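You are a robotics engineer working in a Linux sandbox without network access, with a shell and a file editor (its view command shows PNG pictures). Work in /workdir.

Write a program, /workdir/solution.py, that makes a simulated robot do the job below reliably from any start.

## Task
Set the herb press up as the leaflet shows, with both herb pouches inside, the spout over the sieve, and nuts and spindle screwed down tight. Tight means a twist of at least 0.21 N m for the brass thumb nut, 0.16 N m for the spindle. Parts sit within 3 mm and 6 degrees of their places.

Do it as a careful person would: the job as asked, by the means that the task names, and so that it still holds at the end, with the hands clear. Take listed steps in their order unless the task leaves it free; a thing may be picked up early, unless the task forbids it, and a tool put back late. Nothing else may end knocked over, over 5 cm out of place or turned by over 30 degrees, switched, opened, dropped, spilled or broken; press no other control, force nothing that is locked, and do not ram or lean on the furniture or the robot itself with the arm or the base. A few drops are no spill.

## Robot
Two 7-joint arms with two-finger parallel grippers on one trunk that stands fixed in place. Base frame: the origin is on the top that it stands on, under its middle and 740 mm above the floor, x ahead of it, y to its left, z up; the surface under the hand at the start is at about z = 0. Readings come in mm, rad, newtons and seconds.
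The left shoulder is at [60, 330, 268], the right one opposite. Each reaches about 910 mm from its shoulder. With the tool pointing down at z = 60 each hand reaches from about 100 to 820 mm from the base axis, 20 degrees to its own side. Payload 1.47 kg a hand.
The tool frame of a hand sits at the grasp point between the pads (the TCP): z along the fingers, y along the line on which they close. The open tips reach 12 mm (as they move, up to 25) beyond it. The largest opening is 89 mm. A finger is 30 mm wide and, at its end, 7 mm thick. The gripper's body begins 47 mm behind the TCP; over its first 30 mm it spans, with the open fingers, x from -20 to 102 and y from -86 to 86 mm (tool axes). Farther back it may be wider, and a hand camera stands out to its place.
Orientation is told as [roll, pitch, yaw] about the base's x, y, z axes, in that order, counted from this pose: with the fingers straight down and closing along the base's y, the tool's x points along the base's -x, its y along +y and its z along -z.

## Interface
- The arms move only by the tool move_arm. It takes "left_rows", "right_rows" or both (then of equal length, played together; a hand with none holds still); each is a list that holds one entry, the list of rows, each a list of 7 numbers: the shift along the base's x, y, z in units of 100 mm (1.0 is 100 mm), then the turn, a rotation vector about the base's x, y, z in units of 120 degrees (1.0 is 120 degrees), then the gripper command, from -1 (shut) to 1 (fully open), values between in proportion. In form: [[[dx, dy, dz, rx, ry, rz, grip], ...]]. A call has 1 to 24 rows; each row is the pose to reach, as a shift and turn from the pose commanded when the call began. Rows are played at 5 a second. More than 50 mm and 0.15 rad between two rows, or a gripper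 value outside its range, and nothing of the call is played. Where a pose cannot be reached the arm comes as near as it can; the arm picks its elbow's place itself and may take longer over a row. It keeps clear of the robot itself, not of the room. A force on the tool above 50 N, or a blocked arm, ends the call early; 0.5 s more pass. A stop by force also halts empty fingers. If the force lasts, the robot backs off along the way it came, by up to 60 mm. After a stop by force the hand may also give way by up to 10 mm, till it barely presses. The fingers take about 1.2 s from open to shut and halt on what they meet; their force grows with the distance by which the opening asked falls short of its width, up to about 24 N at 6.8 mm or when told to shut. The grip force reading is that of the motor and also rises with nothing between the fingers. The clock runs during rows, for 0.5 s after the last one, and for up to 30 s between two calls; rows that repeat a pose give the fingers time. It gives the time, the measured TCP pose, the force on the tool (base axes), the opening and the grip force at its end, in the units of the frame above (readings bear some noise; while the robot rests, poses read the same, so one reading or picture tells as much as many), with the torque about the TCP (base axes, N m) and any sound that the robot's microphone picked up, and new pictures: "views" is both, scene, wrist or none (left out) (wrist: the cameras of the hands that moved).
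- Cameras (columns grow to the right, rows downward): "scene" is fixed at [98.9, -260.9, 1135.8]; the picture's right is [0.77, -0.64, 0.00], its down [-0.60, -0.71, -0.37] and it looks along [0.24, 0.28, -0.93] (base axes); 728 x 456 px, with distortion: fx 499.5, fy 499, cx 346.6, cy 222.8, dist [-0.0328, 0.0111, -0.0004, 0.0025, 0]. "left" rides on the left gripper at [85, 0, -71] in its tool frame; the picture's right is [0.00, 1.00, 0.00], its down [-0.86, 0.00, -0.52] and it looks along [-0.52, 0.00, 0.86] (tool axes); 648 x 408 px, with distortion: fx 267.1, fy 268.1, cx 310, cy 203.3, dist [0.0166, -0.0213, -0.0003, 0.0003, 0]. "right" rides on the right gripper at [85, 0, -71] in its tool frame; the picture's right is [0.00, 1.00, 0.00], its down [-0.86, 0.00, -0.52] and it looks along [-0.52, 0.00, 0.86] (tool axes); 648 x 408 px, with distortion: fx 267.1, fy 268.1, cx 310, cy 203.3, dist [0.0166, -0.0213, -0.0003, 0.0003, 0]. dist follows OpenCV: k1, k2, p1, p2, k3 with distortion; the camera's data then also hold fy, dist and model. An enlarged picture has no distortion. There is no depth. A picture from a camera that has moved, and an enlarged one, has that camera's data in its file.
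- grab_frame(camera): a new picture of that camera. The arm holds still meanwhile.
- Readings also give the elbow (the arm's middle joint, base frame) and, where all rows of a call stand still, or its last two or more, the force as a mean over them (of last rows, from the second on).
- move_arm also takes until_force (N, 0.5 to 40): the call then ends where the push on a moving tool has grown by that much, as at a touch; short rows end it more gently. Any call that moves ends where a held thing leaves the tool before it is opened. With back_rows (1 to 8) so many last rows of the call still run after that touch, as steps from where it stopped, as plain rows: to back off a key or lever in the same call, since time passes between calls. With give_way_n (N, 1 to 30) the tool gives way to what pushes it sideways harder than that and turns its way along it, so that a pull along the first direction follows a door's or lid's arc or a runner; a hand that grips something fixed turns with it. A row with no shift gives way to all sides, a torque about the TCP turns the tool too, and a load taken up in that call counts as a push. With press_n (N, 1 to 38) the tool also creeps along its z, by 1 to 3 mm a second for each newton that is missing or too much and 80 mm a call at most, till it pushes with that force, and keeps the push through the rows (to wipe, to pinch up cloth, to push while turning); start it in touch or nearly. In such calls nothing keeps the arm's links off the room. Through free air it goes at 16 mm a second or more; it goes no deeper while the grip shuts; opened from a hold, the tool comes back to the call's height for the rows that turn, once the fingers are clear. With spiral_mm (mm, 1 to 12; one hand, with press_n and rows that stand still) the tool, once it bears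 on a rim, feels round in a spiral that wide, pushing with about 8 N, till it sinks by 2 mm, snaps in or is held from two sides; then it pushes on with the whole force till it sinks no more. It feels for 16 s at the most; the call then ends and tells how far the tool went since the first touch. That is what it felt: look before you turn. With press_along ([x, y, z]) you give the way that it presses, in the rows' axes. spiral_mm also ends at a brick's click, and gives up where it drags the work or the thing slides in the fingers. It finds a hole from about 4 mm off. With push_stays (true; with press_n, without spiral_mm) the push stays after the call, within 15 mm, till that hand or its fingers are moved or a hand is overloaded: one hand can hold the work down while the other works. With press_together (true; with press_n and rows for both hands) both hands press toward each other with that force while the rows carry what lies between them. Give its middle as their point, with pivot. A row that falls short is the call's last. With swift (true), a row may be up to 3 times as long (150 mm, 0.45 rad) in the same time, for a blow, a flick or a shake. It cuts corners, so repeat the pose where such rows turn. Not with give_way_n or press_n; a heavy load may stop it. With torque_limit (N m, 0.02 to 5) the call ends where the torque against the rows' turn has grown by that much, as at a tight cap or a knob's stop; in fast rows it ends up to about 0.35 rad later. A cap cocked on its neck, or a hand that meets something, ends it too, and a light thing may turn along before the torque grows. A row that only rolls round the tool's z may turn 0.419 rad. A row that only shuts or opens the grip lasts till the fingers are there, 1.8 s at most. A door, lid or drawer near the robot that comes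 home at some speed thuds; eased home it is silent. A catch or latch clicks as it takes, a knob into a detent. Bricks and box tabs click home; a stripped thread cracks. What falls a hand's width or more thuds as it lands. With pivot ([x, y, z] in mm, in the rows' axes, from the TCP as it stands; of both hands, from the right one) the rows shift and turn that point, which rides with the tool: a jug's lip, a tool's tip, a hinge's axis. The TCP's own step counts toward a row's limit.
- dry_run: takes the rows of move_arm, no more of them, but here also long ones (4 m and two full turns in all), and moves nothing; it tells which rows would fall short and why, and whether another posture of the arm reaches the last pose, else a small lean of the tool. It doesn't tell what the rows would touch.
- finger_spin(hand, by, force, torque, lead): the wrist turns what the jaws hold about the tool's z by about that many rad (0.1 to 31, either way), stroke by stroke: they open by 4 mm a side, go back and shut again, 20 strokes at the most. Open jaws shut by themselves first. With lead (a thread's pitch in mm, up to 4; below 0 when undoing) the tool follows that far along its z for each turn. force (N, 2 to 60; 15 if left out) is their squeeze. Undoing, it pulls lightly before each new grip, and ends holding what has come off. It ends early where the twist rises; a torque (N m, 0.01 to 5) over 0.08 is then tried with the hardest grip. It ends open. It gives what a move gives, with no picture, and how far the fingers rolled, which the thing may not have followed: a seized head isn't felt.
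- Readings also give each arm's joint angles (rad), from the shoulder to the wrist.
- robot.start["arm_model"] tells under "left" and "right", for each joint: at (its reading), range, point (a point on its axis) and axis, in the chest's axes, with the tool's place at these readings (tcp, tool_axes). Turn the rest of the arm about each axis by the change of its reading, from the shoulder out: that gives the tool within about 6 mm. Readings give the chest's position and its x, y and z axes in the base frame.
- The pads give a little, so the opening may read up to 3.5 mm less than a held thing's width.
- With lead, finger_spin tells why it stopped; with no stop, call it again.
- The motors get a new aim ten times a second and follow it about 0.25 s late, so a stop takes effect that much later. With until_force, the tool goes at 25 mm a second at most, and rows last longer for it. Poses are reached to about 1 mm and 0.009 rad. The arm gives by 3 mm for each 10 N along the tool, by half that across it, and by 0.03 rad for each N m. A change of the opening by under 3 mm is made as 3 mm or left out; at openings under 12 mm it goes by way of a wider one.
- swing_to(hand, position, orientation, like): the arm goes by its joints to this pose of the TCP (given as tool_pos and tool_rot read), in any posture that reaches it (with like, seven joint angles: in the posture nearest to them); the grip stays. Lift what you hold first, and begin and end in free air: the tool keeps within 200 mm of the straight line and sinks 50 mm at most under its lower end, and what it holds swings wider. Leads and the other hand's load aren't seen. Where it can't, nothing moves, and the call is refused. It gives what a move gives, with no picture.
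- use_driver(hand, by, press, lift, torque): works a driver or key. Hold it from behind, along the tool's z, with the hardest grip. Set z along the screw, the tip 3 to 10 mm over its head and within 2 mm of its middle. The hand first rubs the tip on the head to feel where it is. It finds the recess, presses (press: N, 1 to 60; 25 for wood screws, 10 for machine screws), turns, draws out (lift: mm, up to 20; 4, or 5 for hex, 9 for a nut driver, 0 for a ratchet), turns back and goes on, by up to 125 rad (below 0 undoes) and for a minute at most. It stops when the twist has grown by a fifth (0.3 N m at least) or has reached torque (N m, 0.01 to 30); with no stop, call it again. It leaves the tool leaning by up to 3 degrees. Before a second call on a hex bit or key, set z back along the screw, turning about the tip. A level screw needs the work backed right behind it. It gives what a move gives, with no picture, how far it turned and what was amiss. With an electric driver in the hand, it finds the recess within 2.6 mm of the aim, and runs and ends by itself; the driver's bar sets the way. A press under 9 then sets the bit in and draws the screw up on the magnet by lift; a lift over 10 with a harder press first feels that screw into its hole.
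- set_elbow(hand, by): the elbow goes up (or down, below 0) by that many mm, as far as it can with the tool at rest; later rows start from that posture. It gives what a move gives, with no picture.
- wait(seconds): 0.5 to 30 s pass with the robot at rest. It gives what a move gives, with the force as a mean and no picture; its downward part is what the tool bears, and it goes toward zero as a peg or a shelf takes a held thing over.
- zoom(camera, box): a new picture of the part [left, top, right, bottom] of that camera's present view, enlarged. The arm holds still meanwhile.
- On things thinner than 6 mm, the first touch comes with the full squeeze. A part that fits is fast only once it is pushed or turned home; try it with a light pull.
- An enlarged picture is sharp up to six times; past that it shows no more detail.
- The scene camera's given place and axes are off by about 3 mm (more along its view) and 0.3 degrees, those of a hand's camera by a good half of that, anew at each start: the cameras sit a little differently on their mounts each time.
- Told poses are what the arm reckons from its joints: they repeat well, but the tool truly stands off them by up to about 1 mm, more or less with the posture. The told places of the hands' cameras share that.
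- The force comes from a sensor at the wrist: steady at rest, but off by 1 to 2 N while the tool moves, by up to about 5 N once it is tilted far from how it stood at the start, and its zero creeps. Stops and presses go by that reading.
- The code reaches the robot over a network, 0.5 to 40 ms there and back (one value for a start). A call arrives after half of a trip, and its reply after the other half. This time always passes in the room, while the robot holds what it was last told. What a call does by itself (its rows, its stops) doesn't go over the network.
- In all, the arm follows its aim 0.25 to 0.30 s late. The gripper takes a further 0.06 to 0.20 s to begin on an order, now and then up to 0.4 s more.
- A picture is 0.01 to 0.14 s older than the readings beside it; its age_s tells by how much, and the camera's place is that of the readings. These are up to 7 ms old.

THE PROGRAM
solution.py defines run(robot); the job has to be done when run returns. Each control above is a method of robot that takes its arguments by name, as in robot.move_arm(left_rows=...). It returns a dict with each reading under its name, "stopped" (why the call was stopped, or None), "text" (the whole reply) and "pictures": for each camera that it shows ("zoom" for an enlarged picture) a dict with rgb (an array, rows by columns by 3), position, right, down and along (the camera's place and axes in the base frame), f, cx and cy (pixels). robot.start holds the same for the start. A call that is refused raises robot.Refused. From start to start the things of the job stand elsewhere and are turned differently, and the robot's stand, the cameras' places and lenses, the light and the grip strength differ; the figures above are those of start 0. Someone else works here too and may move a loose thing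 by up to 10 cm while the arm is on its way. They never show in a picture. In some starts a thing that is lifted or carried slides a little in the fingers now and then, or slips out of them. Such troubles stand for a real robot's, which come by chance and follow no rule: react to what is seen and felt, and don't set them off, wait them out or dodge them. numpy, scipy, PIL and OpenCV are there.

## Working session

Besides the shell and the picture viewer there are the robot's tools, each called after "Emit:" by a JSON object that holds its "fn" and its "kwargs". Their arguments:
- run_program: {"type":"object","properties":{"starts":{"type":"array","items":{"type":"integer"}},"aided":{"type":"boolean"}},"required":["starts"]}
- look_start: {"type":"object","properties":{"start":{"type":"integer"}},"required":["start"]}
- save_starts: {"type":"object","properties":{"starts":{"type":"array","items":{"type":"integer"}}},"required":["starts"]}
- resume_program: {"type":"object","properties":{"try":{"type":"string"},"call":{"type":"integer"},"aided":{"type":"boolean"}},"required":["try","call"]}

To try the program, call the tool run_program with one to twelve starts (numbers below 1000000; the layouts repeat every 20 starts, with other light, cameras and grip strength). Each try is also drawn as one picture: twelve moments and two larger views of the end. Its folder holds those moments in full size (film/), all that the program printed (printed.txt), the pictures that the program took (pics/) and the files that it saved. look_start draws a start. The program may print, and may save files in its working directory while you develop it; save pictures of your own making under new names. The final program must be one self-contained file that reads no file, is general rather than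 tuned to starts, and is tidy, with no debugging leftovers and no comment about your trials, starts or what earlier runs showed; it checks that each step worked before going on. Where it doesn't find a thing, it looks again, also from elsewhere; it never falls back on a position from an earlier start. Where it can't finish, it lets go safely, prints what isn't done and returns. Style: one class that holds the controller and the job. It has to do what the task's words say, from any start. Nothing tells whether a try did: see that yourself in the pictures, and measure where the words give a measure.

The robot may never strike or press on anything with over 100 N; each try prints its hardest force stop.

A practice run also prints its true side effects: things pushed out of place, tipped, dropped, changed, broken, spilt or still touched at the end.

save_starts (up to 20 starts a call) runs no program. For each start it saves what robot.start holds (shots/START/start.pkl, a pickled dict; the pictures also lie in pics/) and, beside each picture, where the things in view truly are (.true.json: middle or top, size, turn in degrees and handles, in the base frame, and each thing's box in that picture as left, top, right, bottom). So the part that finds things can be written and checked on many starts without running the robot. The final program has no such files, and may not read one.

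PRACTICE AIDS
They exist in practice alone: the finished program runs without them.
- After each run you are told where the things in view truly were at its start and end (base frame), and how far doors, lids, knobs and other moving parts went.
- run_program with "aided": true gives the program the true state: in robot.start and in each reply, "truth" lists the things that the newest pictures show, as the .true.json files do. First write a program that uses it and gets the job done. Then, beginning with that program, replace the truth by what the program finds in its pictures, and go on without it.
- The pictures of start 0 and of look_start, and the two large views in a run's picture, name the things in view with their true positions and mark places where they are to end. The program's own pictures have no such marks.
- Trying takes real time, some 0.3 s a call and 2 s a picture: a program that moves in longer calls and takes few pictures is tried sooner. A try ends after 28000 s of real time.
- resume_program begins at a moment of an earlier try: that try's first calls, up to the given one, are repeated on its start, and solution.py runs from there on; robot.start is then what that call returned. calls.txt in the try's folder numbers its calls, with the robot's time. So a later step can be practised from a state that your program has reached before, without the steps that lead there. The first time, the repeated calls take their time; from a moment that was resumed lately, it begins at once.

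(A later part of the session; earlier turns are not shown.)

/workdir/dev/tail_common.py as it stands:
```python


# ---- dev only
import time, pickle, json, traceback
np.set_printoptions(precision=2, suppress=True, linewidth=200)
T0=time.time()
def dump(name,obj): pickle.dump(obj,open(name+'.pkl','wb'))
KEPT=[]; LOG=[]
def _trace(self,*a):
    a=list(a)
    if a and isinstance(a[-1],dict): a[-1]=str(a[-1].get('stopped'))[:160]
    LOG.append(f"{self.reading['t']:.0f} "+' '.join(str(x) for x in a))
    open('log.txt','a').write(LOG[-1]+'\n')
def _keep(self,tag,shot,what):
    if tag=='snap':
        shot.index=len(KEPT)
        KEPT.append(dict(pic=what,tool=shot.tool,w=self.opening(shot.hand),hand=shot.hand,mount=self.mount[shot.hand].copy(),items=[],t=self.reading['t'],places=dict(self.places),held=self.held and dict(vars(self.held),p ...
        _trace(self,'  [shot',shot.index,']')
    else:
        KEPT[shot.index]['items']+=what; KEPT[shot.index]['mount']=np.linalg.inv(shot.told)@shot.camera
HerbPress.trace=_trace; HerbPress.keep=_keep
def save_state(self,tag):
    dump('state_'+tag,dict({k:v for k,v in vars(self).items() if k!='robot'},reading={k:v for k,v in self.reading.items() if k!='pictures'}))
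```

```bash
cd /workdir && ls && wc -l src/*.py dev/*.py && cat build.sh && cat src/00_head.py
```

```text
build.sh
dev
pics
runs
shots
solution.py
src
start0
   135 src/00_head.py
   220 src/10_vision.py
   156 src/12_shapes.py
    64 src/14_steps.py
   284 src/20_arm.py
   145 src/30_survey.py
   250 src/40_job.py
    13 dev/an1.py
     8 dev/an2.py
    22 dev/an3.py
    12 dev/an4.py
    15 dev/an5.py
    15 dev/base0.py
    19 dev/data.py
    32 dev/ev_survey.py
    22 dev/fake.py
    52 dev/geo.py
     9 dev/geo1.py
    44 dev/geo2.py
    14 dev/geo3.py
    17 dev/geo4.py
    21 dev/geo5.py
    18 dev/geo6.py
    25 dev/geo7.py
     7 dev/geo8.py
    11 dev/lay.py
    15 dev/mont.py
    38 dev/ovl.py
    54 dev/refine.py
    12 dev/room.py
    10 dev/show.py
    34 dev/t_job.py
    21 dev/t_nudge.py
    34 dev/t_plan.py
    27 dev/t_survey.py
    23 dev/tail_common.py
    20 dev/tri.py
    28 dev/vz.py
  1946 total
#!/bin/bash
cd /workdir; cat src/*.py dev/tail_common.py dev/$1.py > solution.py; python -c "import solution"
import functools
import itertools
from types import SimpleNamespace as Rec

import cv2
import numpy as np
from scipy import ndimage
from scipy.spatial.transform import Rotation

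HANDS = ("left", "right")
OTHER = {"left": "right", "right": "left"}
UP = np.array([0.0, 0.0, 1.0])
DOWNWARD = np.diag([-1.0, 1.0, -1.0])       # tool axes at roll = pitch = yaw = 0
FULL_OPENING = 89.0

# Balls that cover the right arm with all joints at zero: link, x, y, z from the shoulder, radius.
# The left arm is its mirror image.
ARM_BALLS = np.array([
    (0, 0, 0, -230, 62), (0, 0, 0, -160, 52), (1, 0, 0, -80, 52), (1, 0, 15, 0, 60),
    (2, 0, 85, 0, 60), (2, 0, 85, 60, 54), (2, 0, 55, 125, 58), (2, 0, 0, 150, 54), (2, 0, 0, 195, 50),
    (3, 25, 0, 245, 52), (3, 52, 5, 293, 60), (4, 52, -85, 293, 56), (4, 25, -85, 345, 50),
    (4, -10, -50, 400, 56), (4, -25, 0, 420, 52), (4, -25, 0, 470, 47), (5, -25, -15, 520, 48),
    (5, -25, -55, 575, 44), (5, -25, -60, 635, 46), (6, -25, 0, 635, 50), (6, -101, 0, 625, 50),
    (6, -101, 0, 690, 42)], float)
HAND_BALLS = np.array([(0, 0, -90, 90), (0, 0, -20, 70), (85, 0, -85, 40)], float)
ARM_MARGIN = 14.0
SWIVELS = (0.0, 0.45, -0.45, 0.9, -0.9)
TRAVEL_FLOOR = 50.0                         # swings pass over loose parts, wherever these may have been put


def require(condition, complaint):
    if not condition:
        raise RuntimeError(complaint)


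def turn(vector):
    """Rotation matrix of a rotation vector."""
    return Rotation.from_rotvec(vector).as_matrix()


def yawed(angle):
    return turn(UP * angle)


def turn_between(first, second):
    """Rotation vector that takes the first axes to the second."""
    return Rotation.from_matrix(second @ np.swapaxes(first, -1, -2)).as_rotvec()


def pose(axes, origin):
    matrix = np.eye(4)
    matrix[:3, :3], matrix[:3, 3] = axes, origin
    return matrix


def heading(matrix):
    return np.arctan2(matrix[1, 0], matrix[0, 0])


def lean(matrix):
    """Angle between the z axis and the vertical."""
    return np.arccos(np.clip(matrix[2, 2], -1, 1))


def shifted(matrix, shift):
    return pose(matrix[:3, :3], matrix[:3, 3] + shift)


def apply(matrix, points):
    return np.asarray(points, float) @ matrix[:3, :3].T + matrix[:3, 3]


def box(xs, ys, zs, frame=np.eye(4)):
    spans = np.array([xs, ys, zs], float)
    return Rec(round=False, bore=0, frame=frame @ pose(np.eye(3), spans.mean(1)), half=np.ptp(spans, axis=1) / 2)


def cylinder(radius, zs, x=0, y=0, bore=0, frame=np.eye(4)):
    solid = box((x - radius, x + radius), (y - radius, y + radius), zs, frame)
    solid.round, solid.bore = True, bore
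    return solid


def placed(matrix, solids):
    return [Rec(**{**vars(solid), "frame": matrix @ solid.frame}) for solid in solids]


def distance_to(solid, points):
    """Signed distance of points from a box or cylinder."""
    local = np.abs((points - solid.frame[:3, 3]) @ solid.frame[:3, :3])
    x, y, z = local[..., 0], local[..., 1], local[..., 2] - solid.half[2]
    if solid.round:
        radius = np.hypot(x, y)
        x = np.maximum(radius - solid.half[0], solid.bore - radius if solid.bore else -np.inf)
        return np.hypot(np.maximum(x, 0), np.maximum(z, 0)) + np.minimum(np.maximum(x, z), 0)
    x, y = x - solid.half[0], y - solid.half[1]
    outside = np.sqrt(np.maximum(x, 0) ** 2 + np.maximum(y, 0) ** 2 + np.maximum(z, 0) ** 2)
    return outside + np.minimum(np.maximum(np.maximum(x, y), z), 0)


def surface_points(solid, step):
    """Points on the edges and faces of a solid, about step apart."""
    ticks = [np.linspace(-h, h, int(np.ceil(2 * h / step)) + 1) for h in solid.half]
    if solid.round:
        angles = np.linspace(0, 2 * np.pi, max(8, 3 * len(ticks[0])), endpoint=False)
        points = np.array([(solid.half[0] * np.cos(a), solid.half[0] * np.sin(a), z)
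                           for a in angles for z in ticks[2]])
    else:
        points = np.array(list(itertools.product(*ticks)))
        points = points[np.isclose(np.abs(points), solid.half).any(1)]
    return apply(solid.frame, points)


def tip_reach(opening):
    """How far the finger tips stand beyond the TCP: they swing on 55 mm links."""
    return np.sqrt(55.0 ** 2 - (opening / 2 - 9) ** 2) - 30.0


def hand_solids(opening):
    """The hand in tool axes; the two finger ends come first."""
    inner, tip = opening / 2, tip_reach(opening)
    layers = [(15, inner, inner + 7, tip - 12, tip), (15, inner, inner + 14, tip - 45, tip - 12),
              (19, inner / 2, inner + 26, -60, tip - 45), (10, 40, inner / 2 + 64, -88, -42)]
    fingers = [box((-x, x), (side * y0, side * y1), (z0, z1)) for x, y0, y1, z0, z1 in layers for side in (1, -1)]
    return fingers + [box((-21, 21), (-54, 54), (-78, -47)), box((-32, 32), (-52, 52), (-150, -78)),
                      cylinder(42, (-180, -120)), box((-62, -30), (-19, 19), (-126, -90)),
                      box((74, 114), (-17, 17), (-104, -62)), box((30, 80), (-8, 8), (-140, -90))]



@functools.cache
def hand_points(opening):
    return [surface_points(solid, 11 if i < 4 else 24) for i, solid in enumerate(hand_solids(opening))]
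```

```bash
cd /workdir && cat src/10_vision.py
```

```text
# ---------------------------------------------------------------------- models and pictures

def strokes(points, directions):
    """Edge points, each with a second point a little farther along the edge."""
    return np.stack([points, points + 0.1 * directions / np.linalg.norm(directions, axis=-1, keepdims=True)])


def ring(radius, z, x=0, y=0, lobes=0.0):
    angles = np.linspace(0, 2 * np.pi, int(np.clip(2.6 * radius, 14, 90)), endpoint=False) + [[0], [1e-3]]
    radii = radius + lobes * np.cos(6 * angles)
    points = np.stack([x + radii * np.cos(angles), y + radii * np.sin(angles), np.full_like(angles, z)], -1)
    return strokes(points[0], points[1] - points[0])


def line(start, end):
    span = np.subtract(end, start)
    count = int(np.clip(np.linalg.norm(span) / 3, 2, 30))
    return strokes(start + span * ((np.arange(count) + 0.5) / count)[:, None], span)


def rectangle(xs, ys, z):
    corners = [(xs[0], ys[0], z), (xs[1], ys[0], z), (xs[1], ys[1], z), (xs[0], ys[1], z)]
    return np.hstack([line(corners[i - 1], corners[i]) for i in range(4)])


def chord(start, ray, radius):
    """Where rays enter and leave an endless cylinder about the z axis."""
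    a, b = (ray[:, :2] ** 2).sum(1) + 1e-12, (start[:, :2] * ray[:, :2]).sum(1)
    square = b * b - a * ((start[:, :2] ** 2).sum(1) - radius ** 2)
    half = np.where(square > 0, np.sqrt(np.abs(square)) / a, -np.inf)
    return -b / a - half, -b / a + half


def hidden(solids, points, eye, grow):
    """Which points the solids, grown by so much, hide from the eye."""
    result = np.zeros(len(points), bool)
    for solid in solids:
        start, ray = (points - solid.frame[:3, 3]) @ solid.frame[:3, :3], (eye - points) @ solid.frame[:3, :3]
        half = solid.half + grow
        cuts = (np.array([-half, half])[:, None] - start) / (ray + 1e-12)
        near, far = np.maximum(cuts.min(0).max(1), 0), np.minimum(cuts.max(0).min(1), 1)
        if solid.round:
            first, last = chord(start, ray, half[0])
            near, far = np.maximum(near, first), np.minimum(far, last)
        if solid.bore:
            first, last = chord(start, ray, solid.bore - grow)
            far[(first <= near) & (last >= far)] = -1
        result |= near < far
    return result


def camera_pose(picture):
    axes = np.array([picture[key] for key in ("right", "down", "along")]).T
    return pose(Rotation.from_matrix(axes).as_matrix(), picture["position"])


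def make_shot(picture, mount):
    """A picture with its camera, its colours (brightness, red, yellow) and the directions of its edges."""
    rgb = picture["rgb"].astype(np.float32)
    image = cv2.GaussianBlur(np.log(rgb + 25), (0, 0), 0.9)
    colour = np.log(cv2.GaussianBlur(rgb, (0, 0), 0.8) + 10) @ np.float32([[1 / 3, 1, 0], [1 / 3, -1, 1], [1 / 3, 0, -1]])
    grey = (np.abs(colour[..., 1]) < 0.17) & (np.abs(colour[..., 2] - 0.05) < 0.22) & (colour[..., 0] > 4.2)
    colour -= np.median(colour[grey][::7], axis=0) if grey.sum() > 1000 else np.float32([5, 0, 0.05])
    gx, gy = (cv2.Sobel(image, cv2.CV_32F, *order, scale=1 / 8) for order in ((1, 0), (0, 1)))
    power = (gx * gx + gy * gy).sum(2)
    field = np.dstack([(gx * gx - gy * gy).sum(2), 2 * (gx * gy).sum(2)])
    soft = sum((cv2.GaussianBlur(slope, (0, 0), 3) ** 2).sum(2) for slope in (gx, gy))
    sharp = (power - soft).clip(0) / (power + 5 * np.median(power) + 6e-5)
    field *= (sharp / (power + 1e-9))[..., None]
    areas = [(-2 * colour[..., 0] - 0.9).clip(0, 1), cv2.GaussianBlur((np.sqrt(power) / 0.12).clip(0, 1) * sharp, (0, 0), 1.2)]
    told = camera_pose(picture)
    return Rec(told=told, camera=told @ mount, focal=picture["f"], centre=np.array([picture["cx"], picture["cy"]]),
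               size=np.array(image.shape[1::-1]), image=image, colour=colour, field=field, areas=areas)


def project(shot, points):
    local = (points - shot.camera[:3, 3]) @ shot.camera[:3, :3]
    return local[..., :2] / np.maximum(local[..., 2:], 1e-3) * shot.focal + shot.centre


def in_view(shot, points, screens=()):
    pixels = project(shot, points)
    seen = ((pixels > 2) & (pixels < shot.size - 3)).all(1)
    seen[seen] = ~hidden([*shot.screens, *screens], points[seen], shot.camera[:3, 3], 0.8)
    return seen


def sample(image, pixels):
    """Values of the image at a table of pixels."""
    return np.concatenate([cv2.remap(image, part, None, cv2.INTER_LINEAR)
                           for part in np.array_split(pixels.astype(np.float32), len(pixels) // 30000 + 1)])


def visible_edges(shot, shape, place, screens=()):
    """The shape's edges that show in the picture, and what share they are of those that face the camera."""
    eye = apply(np.linalg.inv(place), shot.camera[:3, 3])
    edges = list(shape.edges)
    for solid in shape.sides:
        x, y, _ = apply(np.linalg.inv(solid.frame), eye)
        radius, _, half = solid.half
        for sign in (1, -1) if np.hypot(x, y) > radius else ():
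            angle = np.arctan2(y, x) + sign * np.arccos(radius / np.hypot(x, y))
            x0, y0 = radius * np.cos(angle), radius * np.sin(angle)
            edges.append(apply(solid.frame, line((x0, y0, -half), (x0, y0, half))))
    edges = np.hstack(edges)
    edges = edges[:, ~hidden(shape.solids, edges[0], eye, -0.35)]
    seen = in_view(shot, apply(place, edges[0]), screens)
    return edges[:, seen], seen.mean()


def edge_score(shot, edges, shifts, blur=0.0):
    """How well the picture's edges follow these (-1 to 1), for each shift of them; blur is in mm."""
    first, second = project(shot, edges)
    angle = 2 * np.arctan2(*(second - first).T[::-1])
    spread = blur * shot.focal / np.linalg.norm(edges[0].mean(0) - shot.camera[:3, 3])
    field = cv2.GaussianBlur(shot.field, (0, 0), spread) if spread > 1 else shot.field
    values = sample(field, project(shot, edges[0] + shifts[:, None]))
    return -(values[..., 0] * np.cos(angle) + values[..., 1] * np.sin(angle)).mean(1)


def colour_score(shot, shape, points):
    """How well the picture has the shape's colour (0 to 1) at each row of points."""
    values = sample(shot.colour, project(shot, points))
    outside = np.maximum(shape.colour[0] - values, values - shape.colour[1]).clip(0) / [0.2, 0.05, 0.08]
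    return np.exp(-(outside ** 2).sum(2)).mean(1)


def area_score(shot, shape, place, shifts, screens):
    """How dark and how ribbed the picture is where the shape is so (0 to 1), for each shift."""
    total = np.zeros(len(shifts))
    for image, (points, covers) in zip(shot.areas, shape.areas):
        points = apply(place, points)
        seen = in_view(shot, points, [*screens, *placed(place, covers)])
        values = sample(image, project(shot, points + shifts[:, None]))
        total += np.where(seen, values, 0.5).mean(1) / 2
    return total


def grid(reach, step):
    """Shifts along x, y and z within the given reach for each."""
    ticks = [np.arange(-(r // step), r // step + 1) * step for r in reach]
    return np.stack(np.meshgrid(*ticks, indexing="ij"), -1).reshape(-1, 3)


def search(shot, shape, places, reach, step, screens=()):
    """The best of the places, each tried all over a grid."""
    shifts, best, best_score = grid(reach, step), places[0], -np.inf
    for place in places:
        edges, _ = visible_edges(shot, shape, place, screens)
        if edges.shape[1] > 10:
            scores = edge_score(shot, apply(place, edges), shifts, step / 3)
            scores += area_score(shot, shape, place, shifts, screens)
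            if scores.max() > best_score:
                best, best_score = shifted(place, shifts[scores.argmax()]), scores.max()
    return best


def nearest_edges(shot, edges, reach):
    """For each edge point: its normal in the picture, how far off the picture's edge lies and if there is one."""
    first, second = project(shot, edges)
    along = (second - first) / np.linalg.norm(second - first, axis=1, keepdims=True).clip(1e-9)
    normal = along[:, ::-1] * [1, -1]
    ticks = np.arange(-reach - 1, reach + 1.1, 0.5)
    across = first[:, None] + ticks[:, None] * normal[:, None]
    profile = sum(sample(shot.image, across + side * along[:, None]) for side in (-1.5, 0, 1.5)) / 3
    slope = np.linalg.norm(profile[:, 2:] - profile[:, :-2], axis=2)
    before, middle, after, ticks = slope[:, :-2], slope[:, 1:-1], slope[:, 2:], ticks[2:-2]
    worth = ((middle >= before) & (middle > after)) * np.minimum(middle, 0.08) * np.exp(-1.4 * (ticks / reach) ** 2)
    pick = np.arange(len(first)), worth.argmax(1)
    bend = np.minimum(before[pick] - 2 * middle[pick] + after[pick], -1e-9)
    found = (worth[pick] > 0) & (middle[pick] > 0.016)
    return normal, np.where(found, ticks[pick[1]] + 0.25 * (before[pick] - after[pick]) / bend, 0), found


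def fit(shots, shape, place, spread, screens=(), mount_spread=(1e-4,) * 6, pivot=None):
    """Fit the shape's place to the pictures' edges; spread is how far it may be off: x, y, z, turns about the pivot.

    With mount_spread the camera's seat on the hand is fitted as well, and the shots' cameras follow it.
    """
    middle = apply(place, shape.middle) if pivot is None else pivot
    prior = 1 / np.array([*spread, *mount_spread]) ** 2
    start, cameras, change = place, [shot.camera for shot in shots], np.zeros(12)
    for reach in (5, 3.5, 2.5, 2, 1.5):
        rates, misses = [np.zeros((0, 12))], [np.zeros(0)]
        for shot in shots:
            edges = apply(place, visible_edges(shot, shape, place, screens)[0])
            if edges.shape[1]:
                normal, offset, found = nearest_edges(shot, edges, reach)
                local = apply(np.linalg.inv(shot.camera), edges[0])
                push = np.column_stack([normal, -(normal * local[:, :2]).sum(1) / local[:, 2]])
                push *= shot.focal / local[:, 2:]
                world = push @ shot.camera[:3, :3].T
                rates.append(np.hstack([world, np.cross(edges[0] - middle, world), -push, -np.cross(local, push)])[found])
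                misses.append(offset[found])
        rates, misses, step = np.vstack(rates), np.concatenate(misses), np.zeros(12)
        for _ in range(6):
            weights = 0.3 / (1 + ((misses - rates @ step) / (reach / 2.5)) ** 2) ** 2
            step = np.linalg.solve(rates.T @ (rates * weights[:, None]) + np.diag(prior),
                                   rates.T @ (weights * misses) - prior * change)
        change += step
        axes = turn(change[3:6])
        place = pose(axes, middle + change[:3] - axes @ middle) @ start
        for shot, camera in zip(shots, cameras):
            shot.camera = camera @ pose(turn(change[9:]), change[6:9])
    return place


def judge(shot, shape, place, screens=()):
    """How well the picture bears out the shape at that place (0 to 1), and how much of it is in view."""
    edges, share = visible_edges(shot, shape, place, screens)
    if edges.shape[1] < 12:
        return 0.0, 0.0
    edges = apply(place, edges)
    still = np.zeros((1, 3))
    score = np.sqrt(nearest_edges(shot, edges, 1.5)[2].mean() * edge_score(shot, edges, still)[0].clip(0))
    if shape.areas:
        score = (score + area_score(shot, shape, place, still, screens)[0]) / 1.8
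    return float(score), share
```

```bash
cd /workdir && cat src/12_shapes.py src/14_steps.py
```

```text
def make_shape(solids, edges, sides=None, colour=None, patch=None, turns=0, rests=(np.eye(4),), perches=(),
               areas=(), middle=None):
    """A thing's model, standing upright on the origin.

    solids hide and obstruct; edges, and the outlines of the round sides, are what pictures show of it;
    areas, if given, are points that look dark and points that look ribbed, each with what may cover them.
    Its colour shows along the patch. It looks the same after each whole turn / turns (0: after any turn).
    rests are the ways it lies on the bench, perches those on the wooden block.
    """
    bounds = np.vstack([surface_points(solid, 10) for solid in solids])
    return Rec(solids=solids, edges=edges, sides=[s for s in solids if s.round] if sides is None else sides,
               colour=np.array(colour, float), patch=patch, turns=turns, rests=rests, perches=perches, areas=areas,
               middle=(bounds.min(0) + bounds.max(0)) / 2 if middle is None else middle, bounds=bounds)


# Lowest and highest brightness, redness and yellowness, against the bench.
GREY = (-0.5, -0.08, -0.13), (0.8, 0.04, 0.04)
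WHITE = (-0.05, -0.06, -0.10), (1.2, 0.05, 0.04)
BLACK = (-2.5, -0.10, -0.16), (-0.68, 0.05, 0.04)
RED = (-1.1, 0.45, -0.15), (0.2, 1.6, 0.25)
OLIVE = (-0.65, 0.06, 0.20), (0.05, 0.13, 0.36)
BRASS = (-0.8, 0.10, 0.55), (0.7, 0.32, 1.3)
GREEN = (-1.0, -0.55, 0.02), (-0.1, -0.22, 0.20)

POST_Y, BEAKER_X = 68.0, -79.4
SPOUT = pose(turn([0, np.pi / 2 + 0.19, 0]), [46, 0, 10])
LUGS = [pose(yawed(np.pi / 6 + k * np.pi / 3), [0, 0, 0]) for k in range(6)]
LOBES = [cylinder(5, (70, 88), 21 * np.cos(k * np.pi / 3), 21 * np.sin(k * np.pi / 3)) for k in range(6)]
SHANK = cylinder(5.5, (4, 70))
BOARD = pose(turn([0, 0.484, 0]), [0, 0, 0])

# What to keep clear of, from the press: the back wall, the left wall, the display stand and its steps.
ROOM = [box((353, 900), (-2000, 2000), (0, 2000)), box((-2000, 900), (600, 1200), (0, 2000)),
        box((-130, 110), (-1500, -488), (0, 22)), box((80, 110), (-1500, -488), (0, 90)),
        box((-130, 110), (-1500, -545), (0, 160))]

FIXTURES = {"leaflet": Rec(near=(150, -270, 0), reach=(60, 90, 0)), "block": Rec(near=(90, -290, 0), reach=(45, 45, 0))}


def lying(tilt, height):
    """The spindle on its side with the middle of its knob over the origin and its tip toward x."""
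    axes = turn([0, -tilt, 0]) @ yawed(np.pi / 2)
    return pose(axes, height * UP - axes @ (79 * UP))


def raised(height):
    return pose(np.eye(3), height * UP)


SHAPES = {
    "frame": make_shape(
        [box((-110, 55), (-88, 88), (0, 12)), cylinder(47.3, (12, 64.5)), cylinder(52, (57, 69), bore=48),
         cylinder(27, (12, 18), x=BEAKER_X, bore=24),
         *(cylinder(radius, zs, y=y) for y in (POST_Y, -POST_Y) for radius, zs in ((8, (12, 165)), (3.8, (165, 190))))],
        [ring(52.1, 68.9), ring(48.4, 68.9), ring(47.2, 64.5), rectangle((-110, 55), (-88, 88), 12),
         ring(27, 17.8, x=BEAKER_X), ring(24.1, 17.8, x=BEAKER_X), ring(23.1, 14.5, x=BEAKER_X),
         *(ring(radius, z, y=y) for y in (POST_Y, -POST_Y) for radius, z in ((8, 165), (3, 190)))],
        sides=[cylinder(radius, zs, y=y) for y in (POST_Y, -POST_Y) for radius, zs in ((8, (30, 165)), (3.8, (167, 188)))],
        colour=GREEN, patch=ring(40, 64), turns=1),
    "block": make_shape(
        [box((-20, 20), (-25, 125), (0, 30))], [ring(7, 30), rectangle((-20, 20), (-25, 125), 30)]),
    "leaflet": make_shape(
        [box((0, 3), (-210, 210), (0, 300), BOARD), box((60, 200), (-210, 210), (0, 110))],
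        [apply(BOARD, line((0, y0, z0), (0, y1, z1))) for y0, z0, y1, z1 in
         ((-210, 3.5, 0, 3.5), (0, 3.5, 210, 3.5), (-210, 3, -210, 150), (210, 3, 210, 150),
          (-84, 14, -84, 85), (-157, 14, -157, 85), (-84, 85, -157, 85))]),
    "beaker": make_shape(
        [cylinder(22, (0, 36), bore=19.3)], [ring(22, 36), ring(19.3, 36), ring(22, 1)],
        colour=WHITE, patch=ring(20.6, 36)),
    "sieve": make_shape(
        [cylinder(23.4, (9, 21), bore=20.8), cylinder(20.8, (9, 12), bore=15.4), cylinder(18, (0, 9), bore=15.4)],
        [ring(23.4, 21), ring(20.8, 21), ring(23.4, 9), ring(15.4, 12)], sides=[cylinder(23.4, (9, 21))],
        colour=RED, patch=ring(22, 21)),
    "pan": make_shape(
        [cylinder(46, (0, 24), bore=43.25), cylinder(43.25, (0, 3)), cylinder(4, (0, 31), frame=SPOUT)],
        [ring(46, 24), ring(43.25, 24), ring(43.25, 3), ring(46, 0), ring(2.75, 9.5),
         *(apply(lug, rectangle((31, 34), (-3.5, 3.5), 8)) for lug in LUGS), *[apply(SPOUT, ring(4, 31))]],
        sides=[cylinder(46, (0, 24))] + 3 * [cylinder(4, (2, 31), frame=SPOUT)],
        colour=GREY, patch=ring(44.6, 24), turns=1),
    "disc": make_shape(
        [cylinder(24.5, (0, 9), bore=3.6)], [ring(24.5, 9), ring(24.5, 0), ring(3.6, 9)],
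        colour=BLACK, patch=ring(21, 9)),
    "sleeve": make_shape(
        [cylinder(29, (0, 62), bore=25.7)], [ring(29, 62), ring(25.7, 62), ring(29, 0)],
        colour=GREY, patch=ring(27.3, 62)),
    "pouch": make_shape(
        [cylinder(23.1, (2, 17.5))], [ring(22.9, 17.5), ring(22.9, 2)], colour=OLIVE, patch=ring(18, 20)),
    "plunger": make_shape(
        [cylinder(25.1, (0, 7.7)), cylinder(11, (7.7, 36))], [ring(25.1, 7.7), ring(25.1, 0), ring(10.6, 36)],
        colour=WHITE, patch=ring(20, 7.7)),
    "crossbar": make_shape(
        [box((-14, 14), (-85, 85), (0, 16))],
        [ring(12.2, 16), ring(6.2, 16), rectangle((-14, 14), (-85, 85), 16), rectangle((-14, 14), (-85, 85), 0),
         ring(4.5, 16, y=POST_Y), ring(4.5, 16, y=-POST_Y)],
        colour=GREEN, patch=ring(15, 16), turns=2),
    "nut": make_shape(
        [cylinder(14.7, (5, 16), bore=4.35), cylinder(8, (0, 5))], [ring(14.5, 15.7), ring(14.7, 5), ring(4.35, 16)],
        sides=[cylinder(14.7, (5, 15))], colour=BRASS, patch=ring(11, 16), perches=(raised(30),)),
    "spindle": make_shape(
        [SHANK, cylinder(22, (70, 88)), *LOBES], [ring(23.6, 88, lobes=2.2), ring(23.6, 70, lobes=2.2), ring(3.5, 0)],
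        sides=[SHANK, *LOBES], colour=BLACK, patch=ring(6, 79), turns=1,
        areas=((np.vstack([ring(21.5, z, lobes=2)[0, ::2] for z in (71, 87)]), []),
               (line((0, 0, 0), (0, 0, 56))[0], [cylinder(23, (70, 88))])),
        rests=(lying(np.pi / 2, 22.5),), perches=(raised(4),), middle=79 * UP),
}


def sightings(shot, kind, rest, spots, screens, most=4):
    """Where the picture shows something like this kind of thing, resting so on one of the spots."""
    shape, found, upright = SHAPES[kind], [], rest[2, 2] > 0.9
    patch = apply(rest, shape.patch[0, ::len(shape.patch[0]) // 12])
    spots = spots[in_view(shot, spots + patch.mean(0))]
    for points, least in ((patch[::3], 0.2), (patch, 0.5)):
        scores = colour_score(shot, shape, points + spots[:, None]) if len(spots) else np.zeros(0)
        spots, scores = spots[scores > least], scores[scores > least]
    if len(spots) and kind != "spindle":
        rims = edge_score(shot, apply(rest, shape.edges[0][:, ::2]), spots, 1.2)
        spots, scores = spots[rims > 0.15], (scores + rims)[rims > 0.15]
    for _ in range(most):
        if not len(spots):
            break
        gaps = np.linalg.norm(spots - spots[scores.argmax()], axis=1)
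        spot = spots[(gaps < 22) & (scores > scores.max() - 0.12)].mean(0)
        spots, scores = spots[gaps > 30], scores[gaps > 30]
        if not in_view(shot, patch + spot, screens).any():
            continue
        near = [solid for solid in screens if hidden([solid], spot[None], shot.camera[:3, 3], 130)[0]]
        place = shifted(rest, spot)
        if shape.turns:
            angles = np.arange(0, 2 * np.pi / (6 if upright and kind == "spindle" else shape.turns), 0.09)
            reach = 12 if kind == "spindle" else 3
            place = search(shot, shape, [pose(yawed(a), spot) @ rest for a in angles], (reach, reach, 0), 3,
                           near if shape.areas else ())
        place = search(shot, shape, [place], (6, 6, 0), 1.5, near)
        tilt = 0.1 if kind == "spindle" else 0.002
        place = fit([shot], shape, place, (5, 5, 0.7, tilt, tilt, 0.1 if shape.turns else 1e-4), near)
        score, share = judge(shot, shape, place, near)
        tint = colour_score(shot, shape, apply(place, shape.patch[:1]))[0]
        if share > 0.5:
            found.append(Rec(kind=kind, place=place, eye=shot.camera[:3, 3],
                             score=score * min(1, 0.5 + 0.7 * tint) * (0.6 + 0.4 * share)))
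    return found


def overlaps(sighting, kind, place):
    """Whether the sighting lay, as its camera saw it, mostly on a thing of that kind at that place."""
    rays = apply(sighting.place, SHAPES[sighting.kind].patch[0]) - sighting.eye
    ground = sighting.eye - rays * sighting.eye[2] / rays[:, 2:]
    solids = [Rec(**{**vars(solid), "bore": 0}) for solid in placed(place, SHAPES[kind].solids)]
    return hidden(solids, ground, sighting.eye, 3).mean() > 0.5


def kind_of(name):
    return name.split()[0]


def at(x, y, z, yaw=0.0):
    return pose(yawed(yaw), (x, y, z))


def twists(count):
    return [at(0, 0, 0, 2 * np.pi * k / count) for k in range(count)]


# How parts are held: the width between the fingers, how far over the part's foot their tips stay,
# and in how many ways round its axis the part is the same to them.
HOLDS = {kind: Rec(width=width, tip=tip, twists=twists(count)) for kind, (width, tip, count) in {
    "beaker": (44, 17, 18), "sieve": (46.8, 10.5, 18), "pan": (5, 10, 1), "disc": (49, 3, 18),
    "sleeve": (58, 38, 18), "pouch": (46.2, 9, 18), "plunger": (22, 17, 18), "crossbar": (28, 2.5, 2),
    "nut": (29.4, 4.5, 18), "spindle": (46, 71, 6)}.items()}


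def upright_grasps(kind, tilts=(0.0,)):
    """Tool poses on a part that stands upright, leaning by the tilts about the closing line."""
    hold = HOLDS[kind]
    if kind == "pan":
        spots = [at(0, 0, 0, a) @ at(0, side, 0) for a in np.arange(0, 6.2, np.pi / 8) for side in (44, -44)]
        spots = [spot for spot in spots if spot[0, 3] < 30]
    else:
        spots = [at(0, 0, 0, np.pi / 2 if kind == "crossbar" else 0)]
    return [spot @ pose(turn([0, tilt, 0]), (15 * np.sin(tilt), 0, hold.tip) * np.array([bool(kind == "disc"), 0, 1]))
            @ pose(DOWNWARD, tip_reach(hold.width) * UP) for spot in spots for tilt in tilts]


def knob_grasps(place, tilts):
    """Tool poses on the knob of the lying spindle, leaning by the tilts from the vertical toward its tip."""
    toward = yawed(np.arctan2(*-place[1::-1, 2]))
    tools = [pose(toward @ turn([0, -tilt, 0]) @ yawed(side) @ DOWNWARD, apply(place, 79 * UP))
             for tilt in tilts for side in (0, np.pi)]
    return [np.linalg.inv(place) @ tool @ raised(10 - tip_reach(50)) for tool in tools]


def make_step(seat, mouth, slack, support, ways=18, drop=0.0, aside=0.0, base="frame"):
    """Where a part goes, from the base, in so many ways round its axis.

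    Its foot meets the support at the height of the mouth. It is let go drop over its seat, or up to slack higher.
    While its seat is sighted it waits aside by so much.
    """
    return Rec(seat=seat, seats=[seat @ twist for twist in twists(ways)], depth=mouth - seat[2, 3] - drop,
               slack=slack, support=support, drop=drop, aside=aside, base=base)


HOVER = 24.0
STEPS = {
    "beaker": make_step(at(BEAKER_X, 0, 14.5), 18, 1.5, "frame"),
    "sieve": make_step(at(BEAKER_X, 0, 41.5), 50.5, 3, "beaker"),
    "pan": make_step(at(0, 0, 64.5, np.pi), 69, 2.3, "frame", ways=1),
    "disc": make_step(at(0, 0, 67.5), 74, 1.8, "pan", drop=3),
    "sleeve": make_step(at(0, 0, 67.5), 76.5, 2.5, "disc"),
    "pouch 1": make_step(at(0, 0, 76.5), 129.5, 2, "sleeve", drop=46.5),
    "pouch 2": make_step(at(0, 0, 96.5), 129.5, 2, "sleeve", drop=26.5),
    "plunger": make_step(at(0, 0, 116.5), 129.5, 5, "sleeve"),
    "crossbar": make_step(at(0, 0, 165), 190, 2.5, "frame", ways=2, aside=45),
    "nut 1": make_step(at(0, -POST_Y, 181), 190, 12, "frame", drop=4),
    "nut 2": make_step(at(0, POST_Y, 181), 190, 12, "frame", drop=4),
    "spindle": make_step(at(0, 0, 152.5), 181, 12, "crossbar", drop=22),
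}
INTO_HOLE = make_step(at(0, 0, 4), 30, 8, "block", base="block")
```

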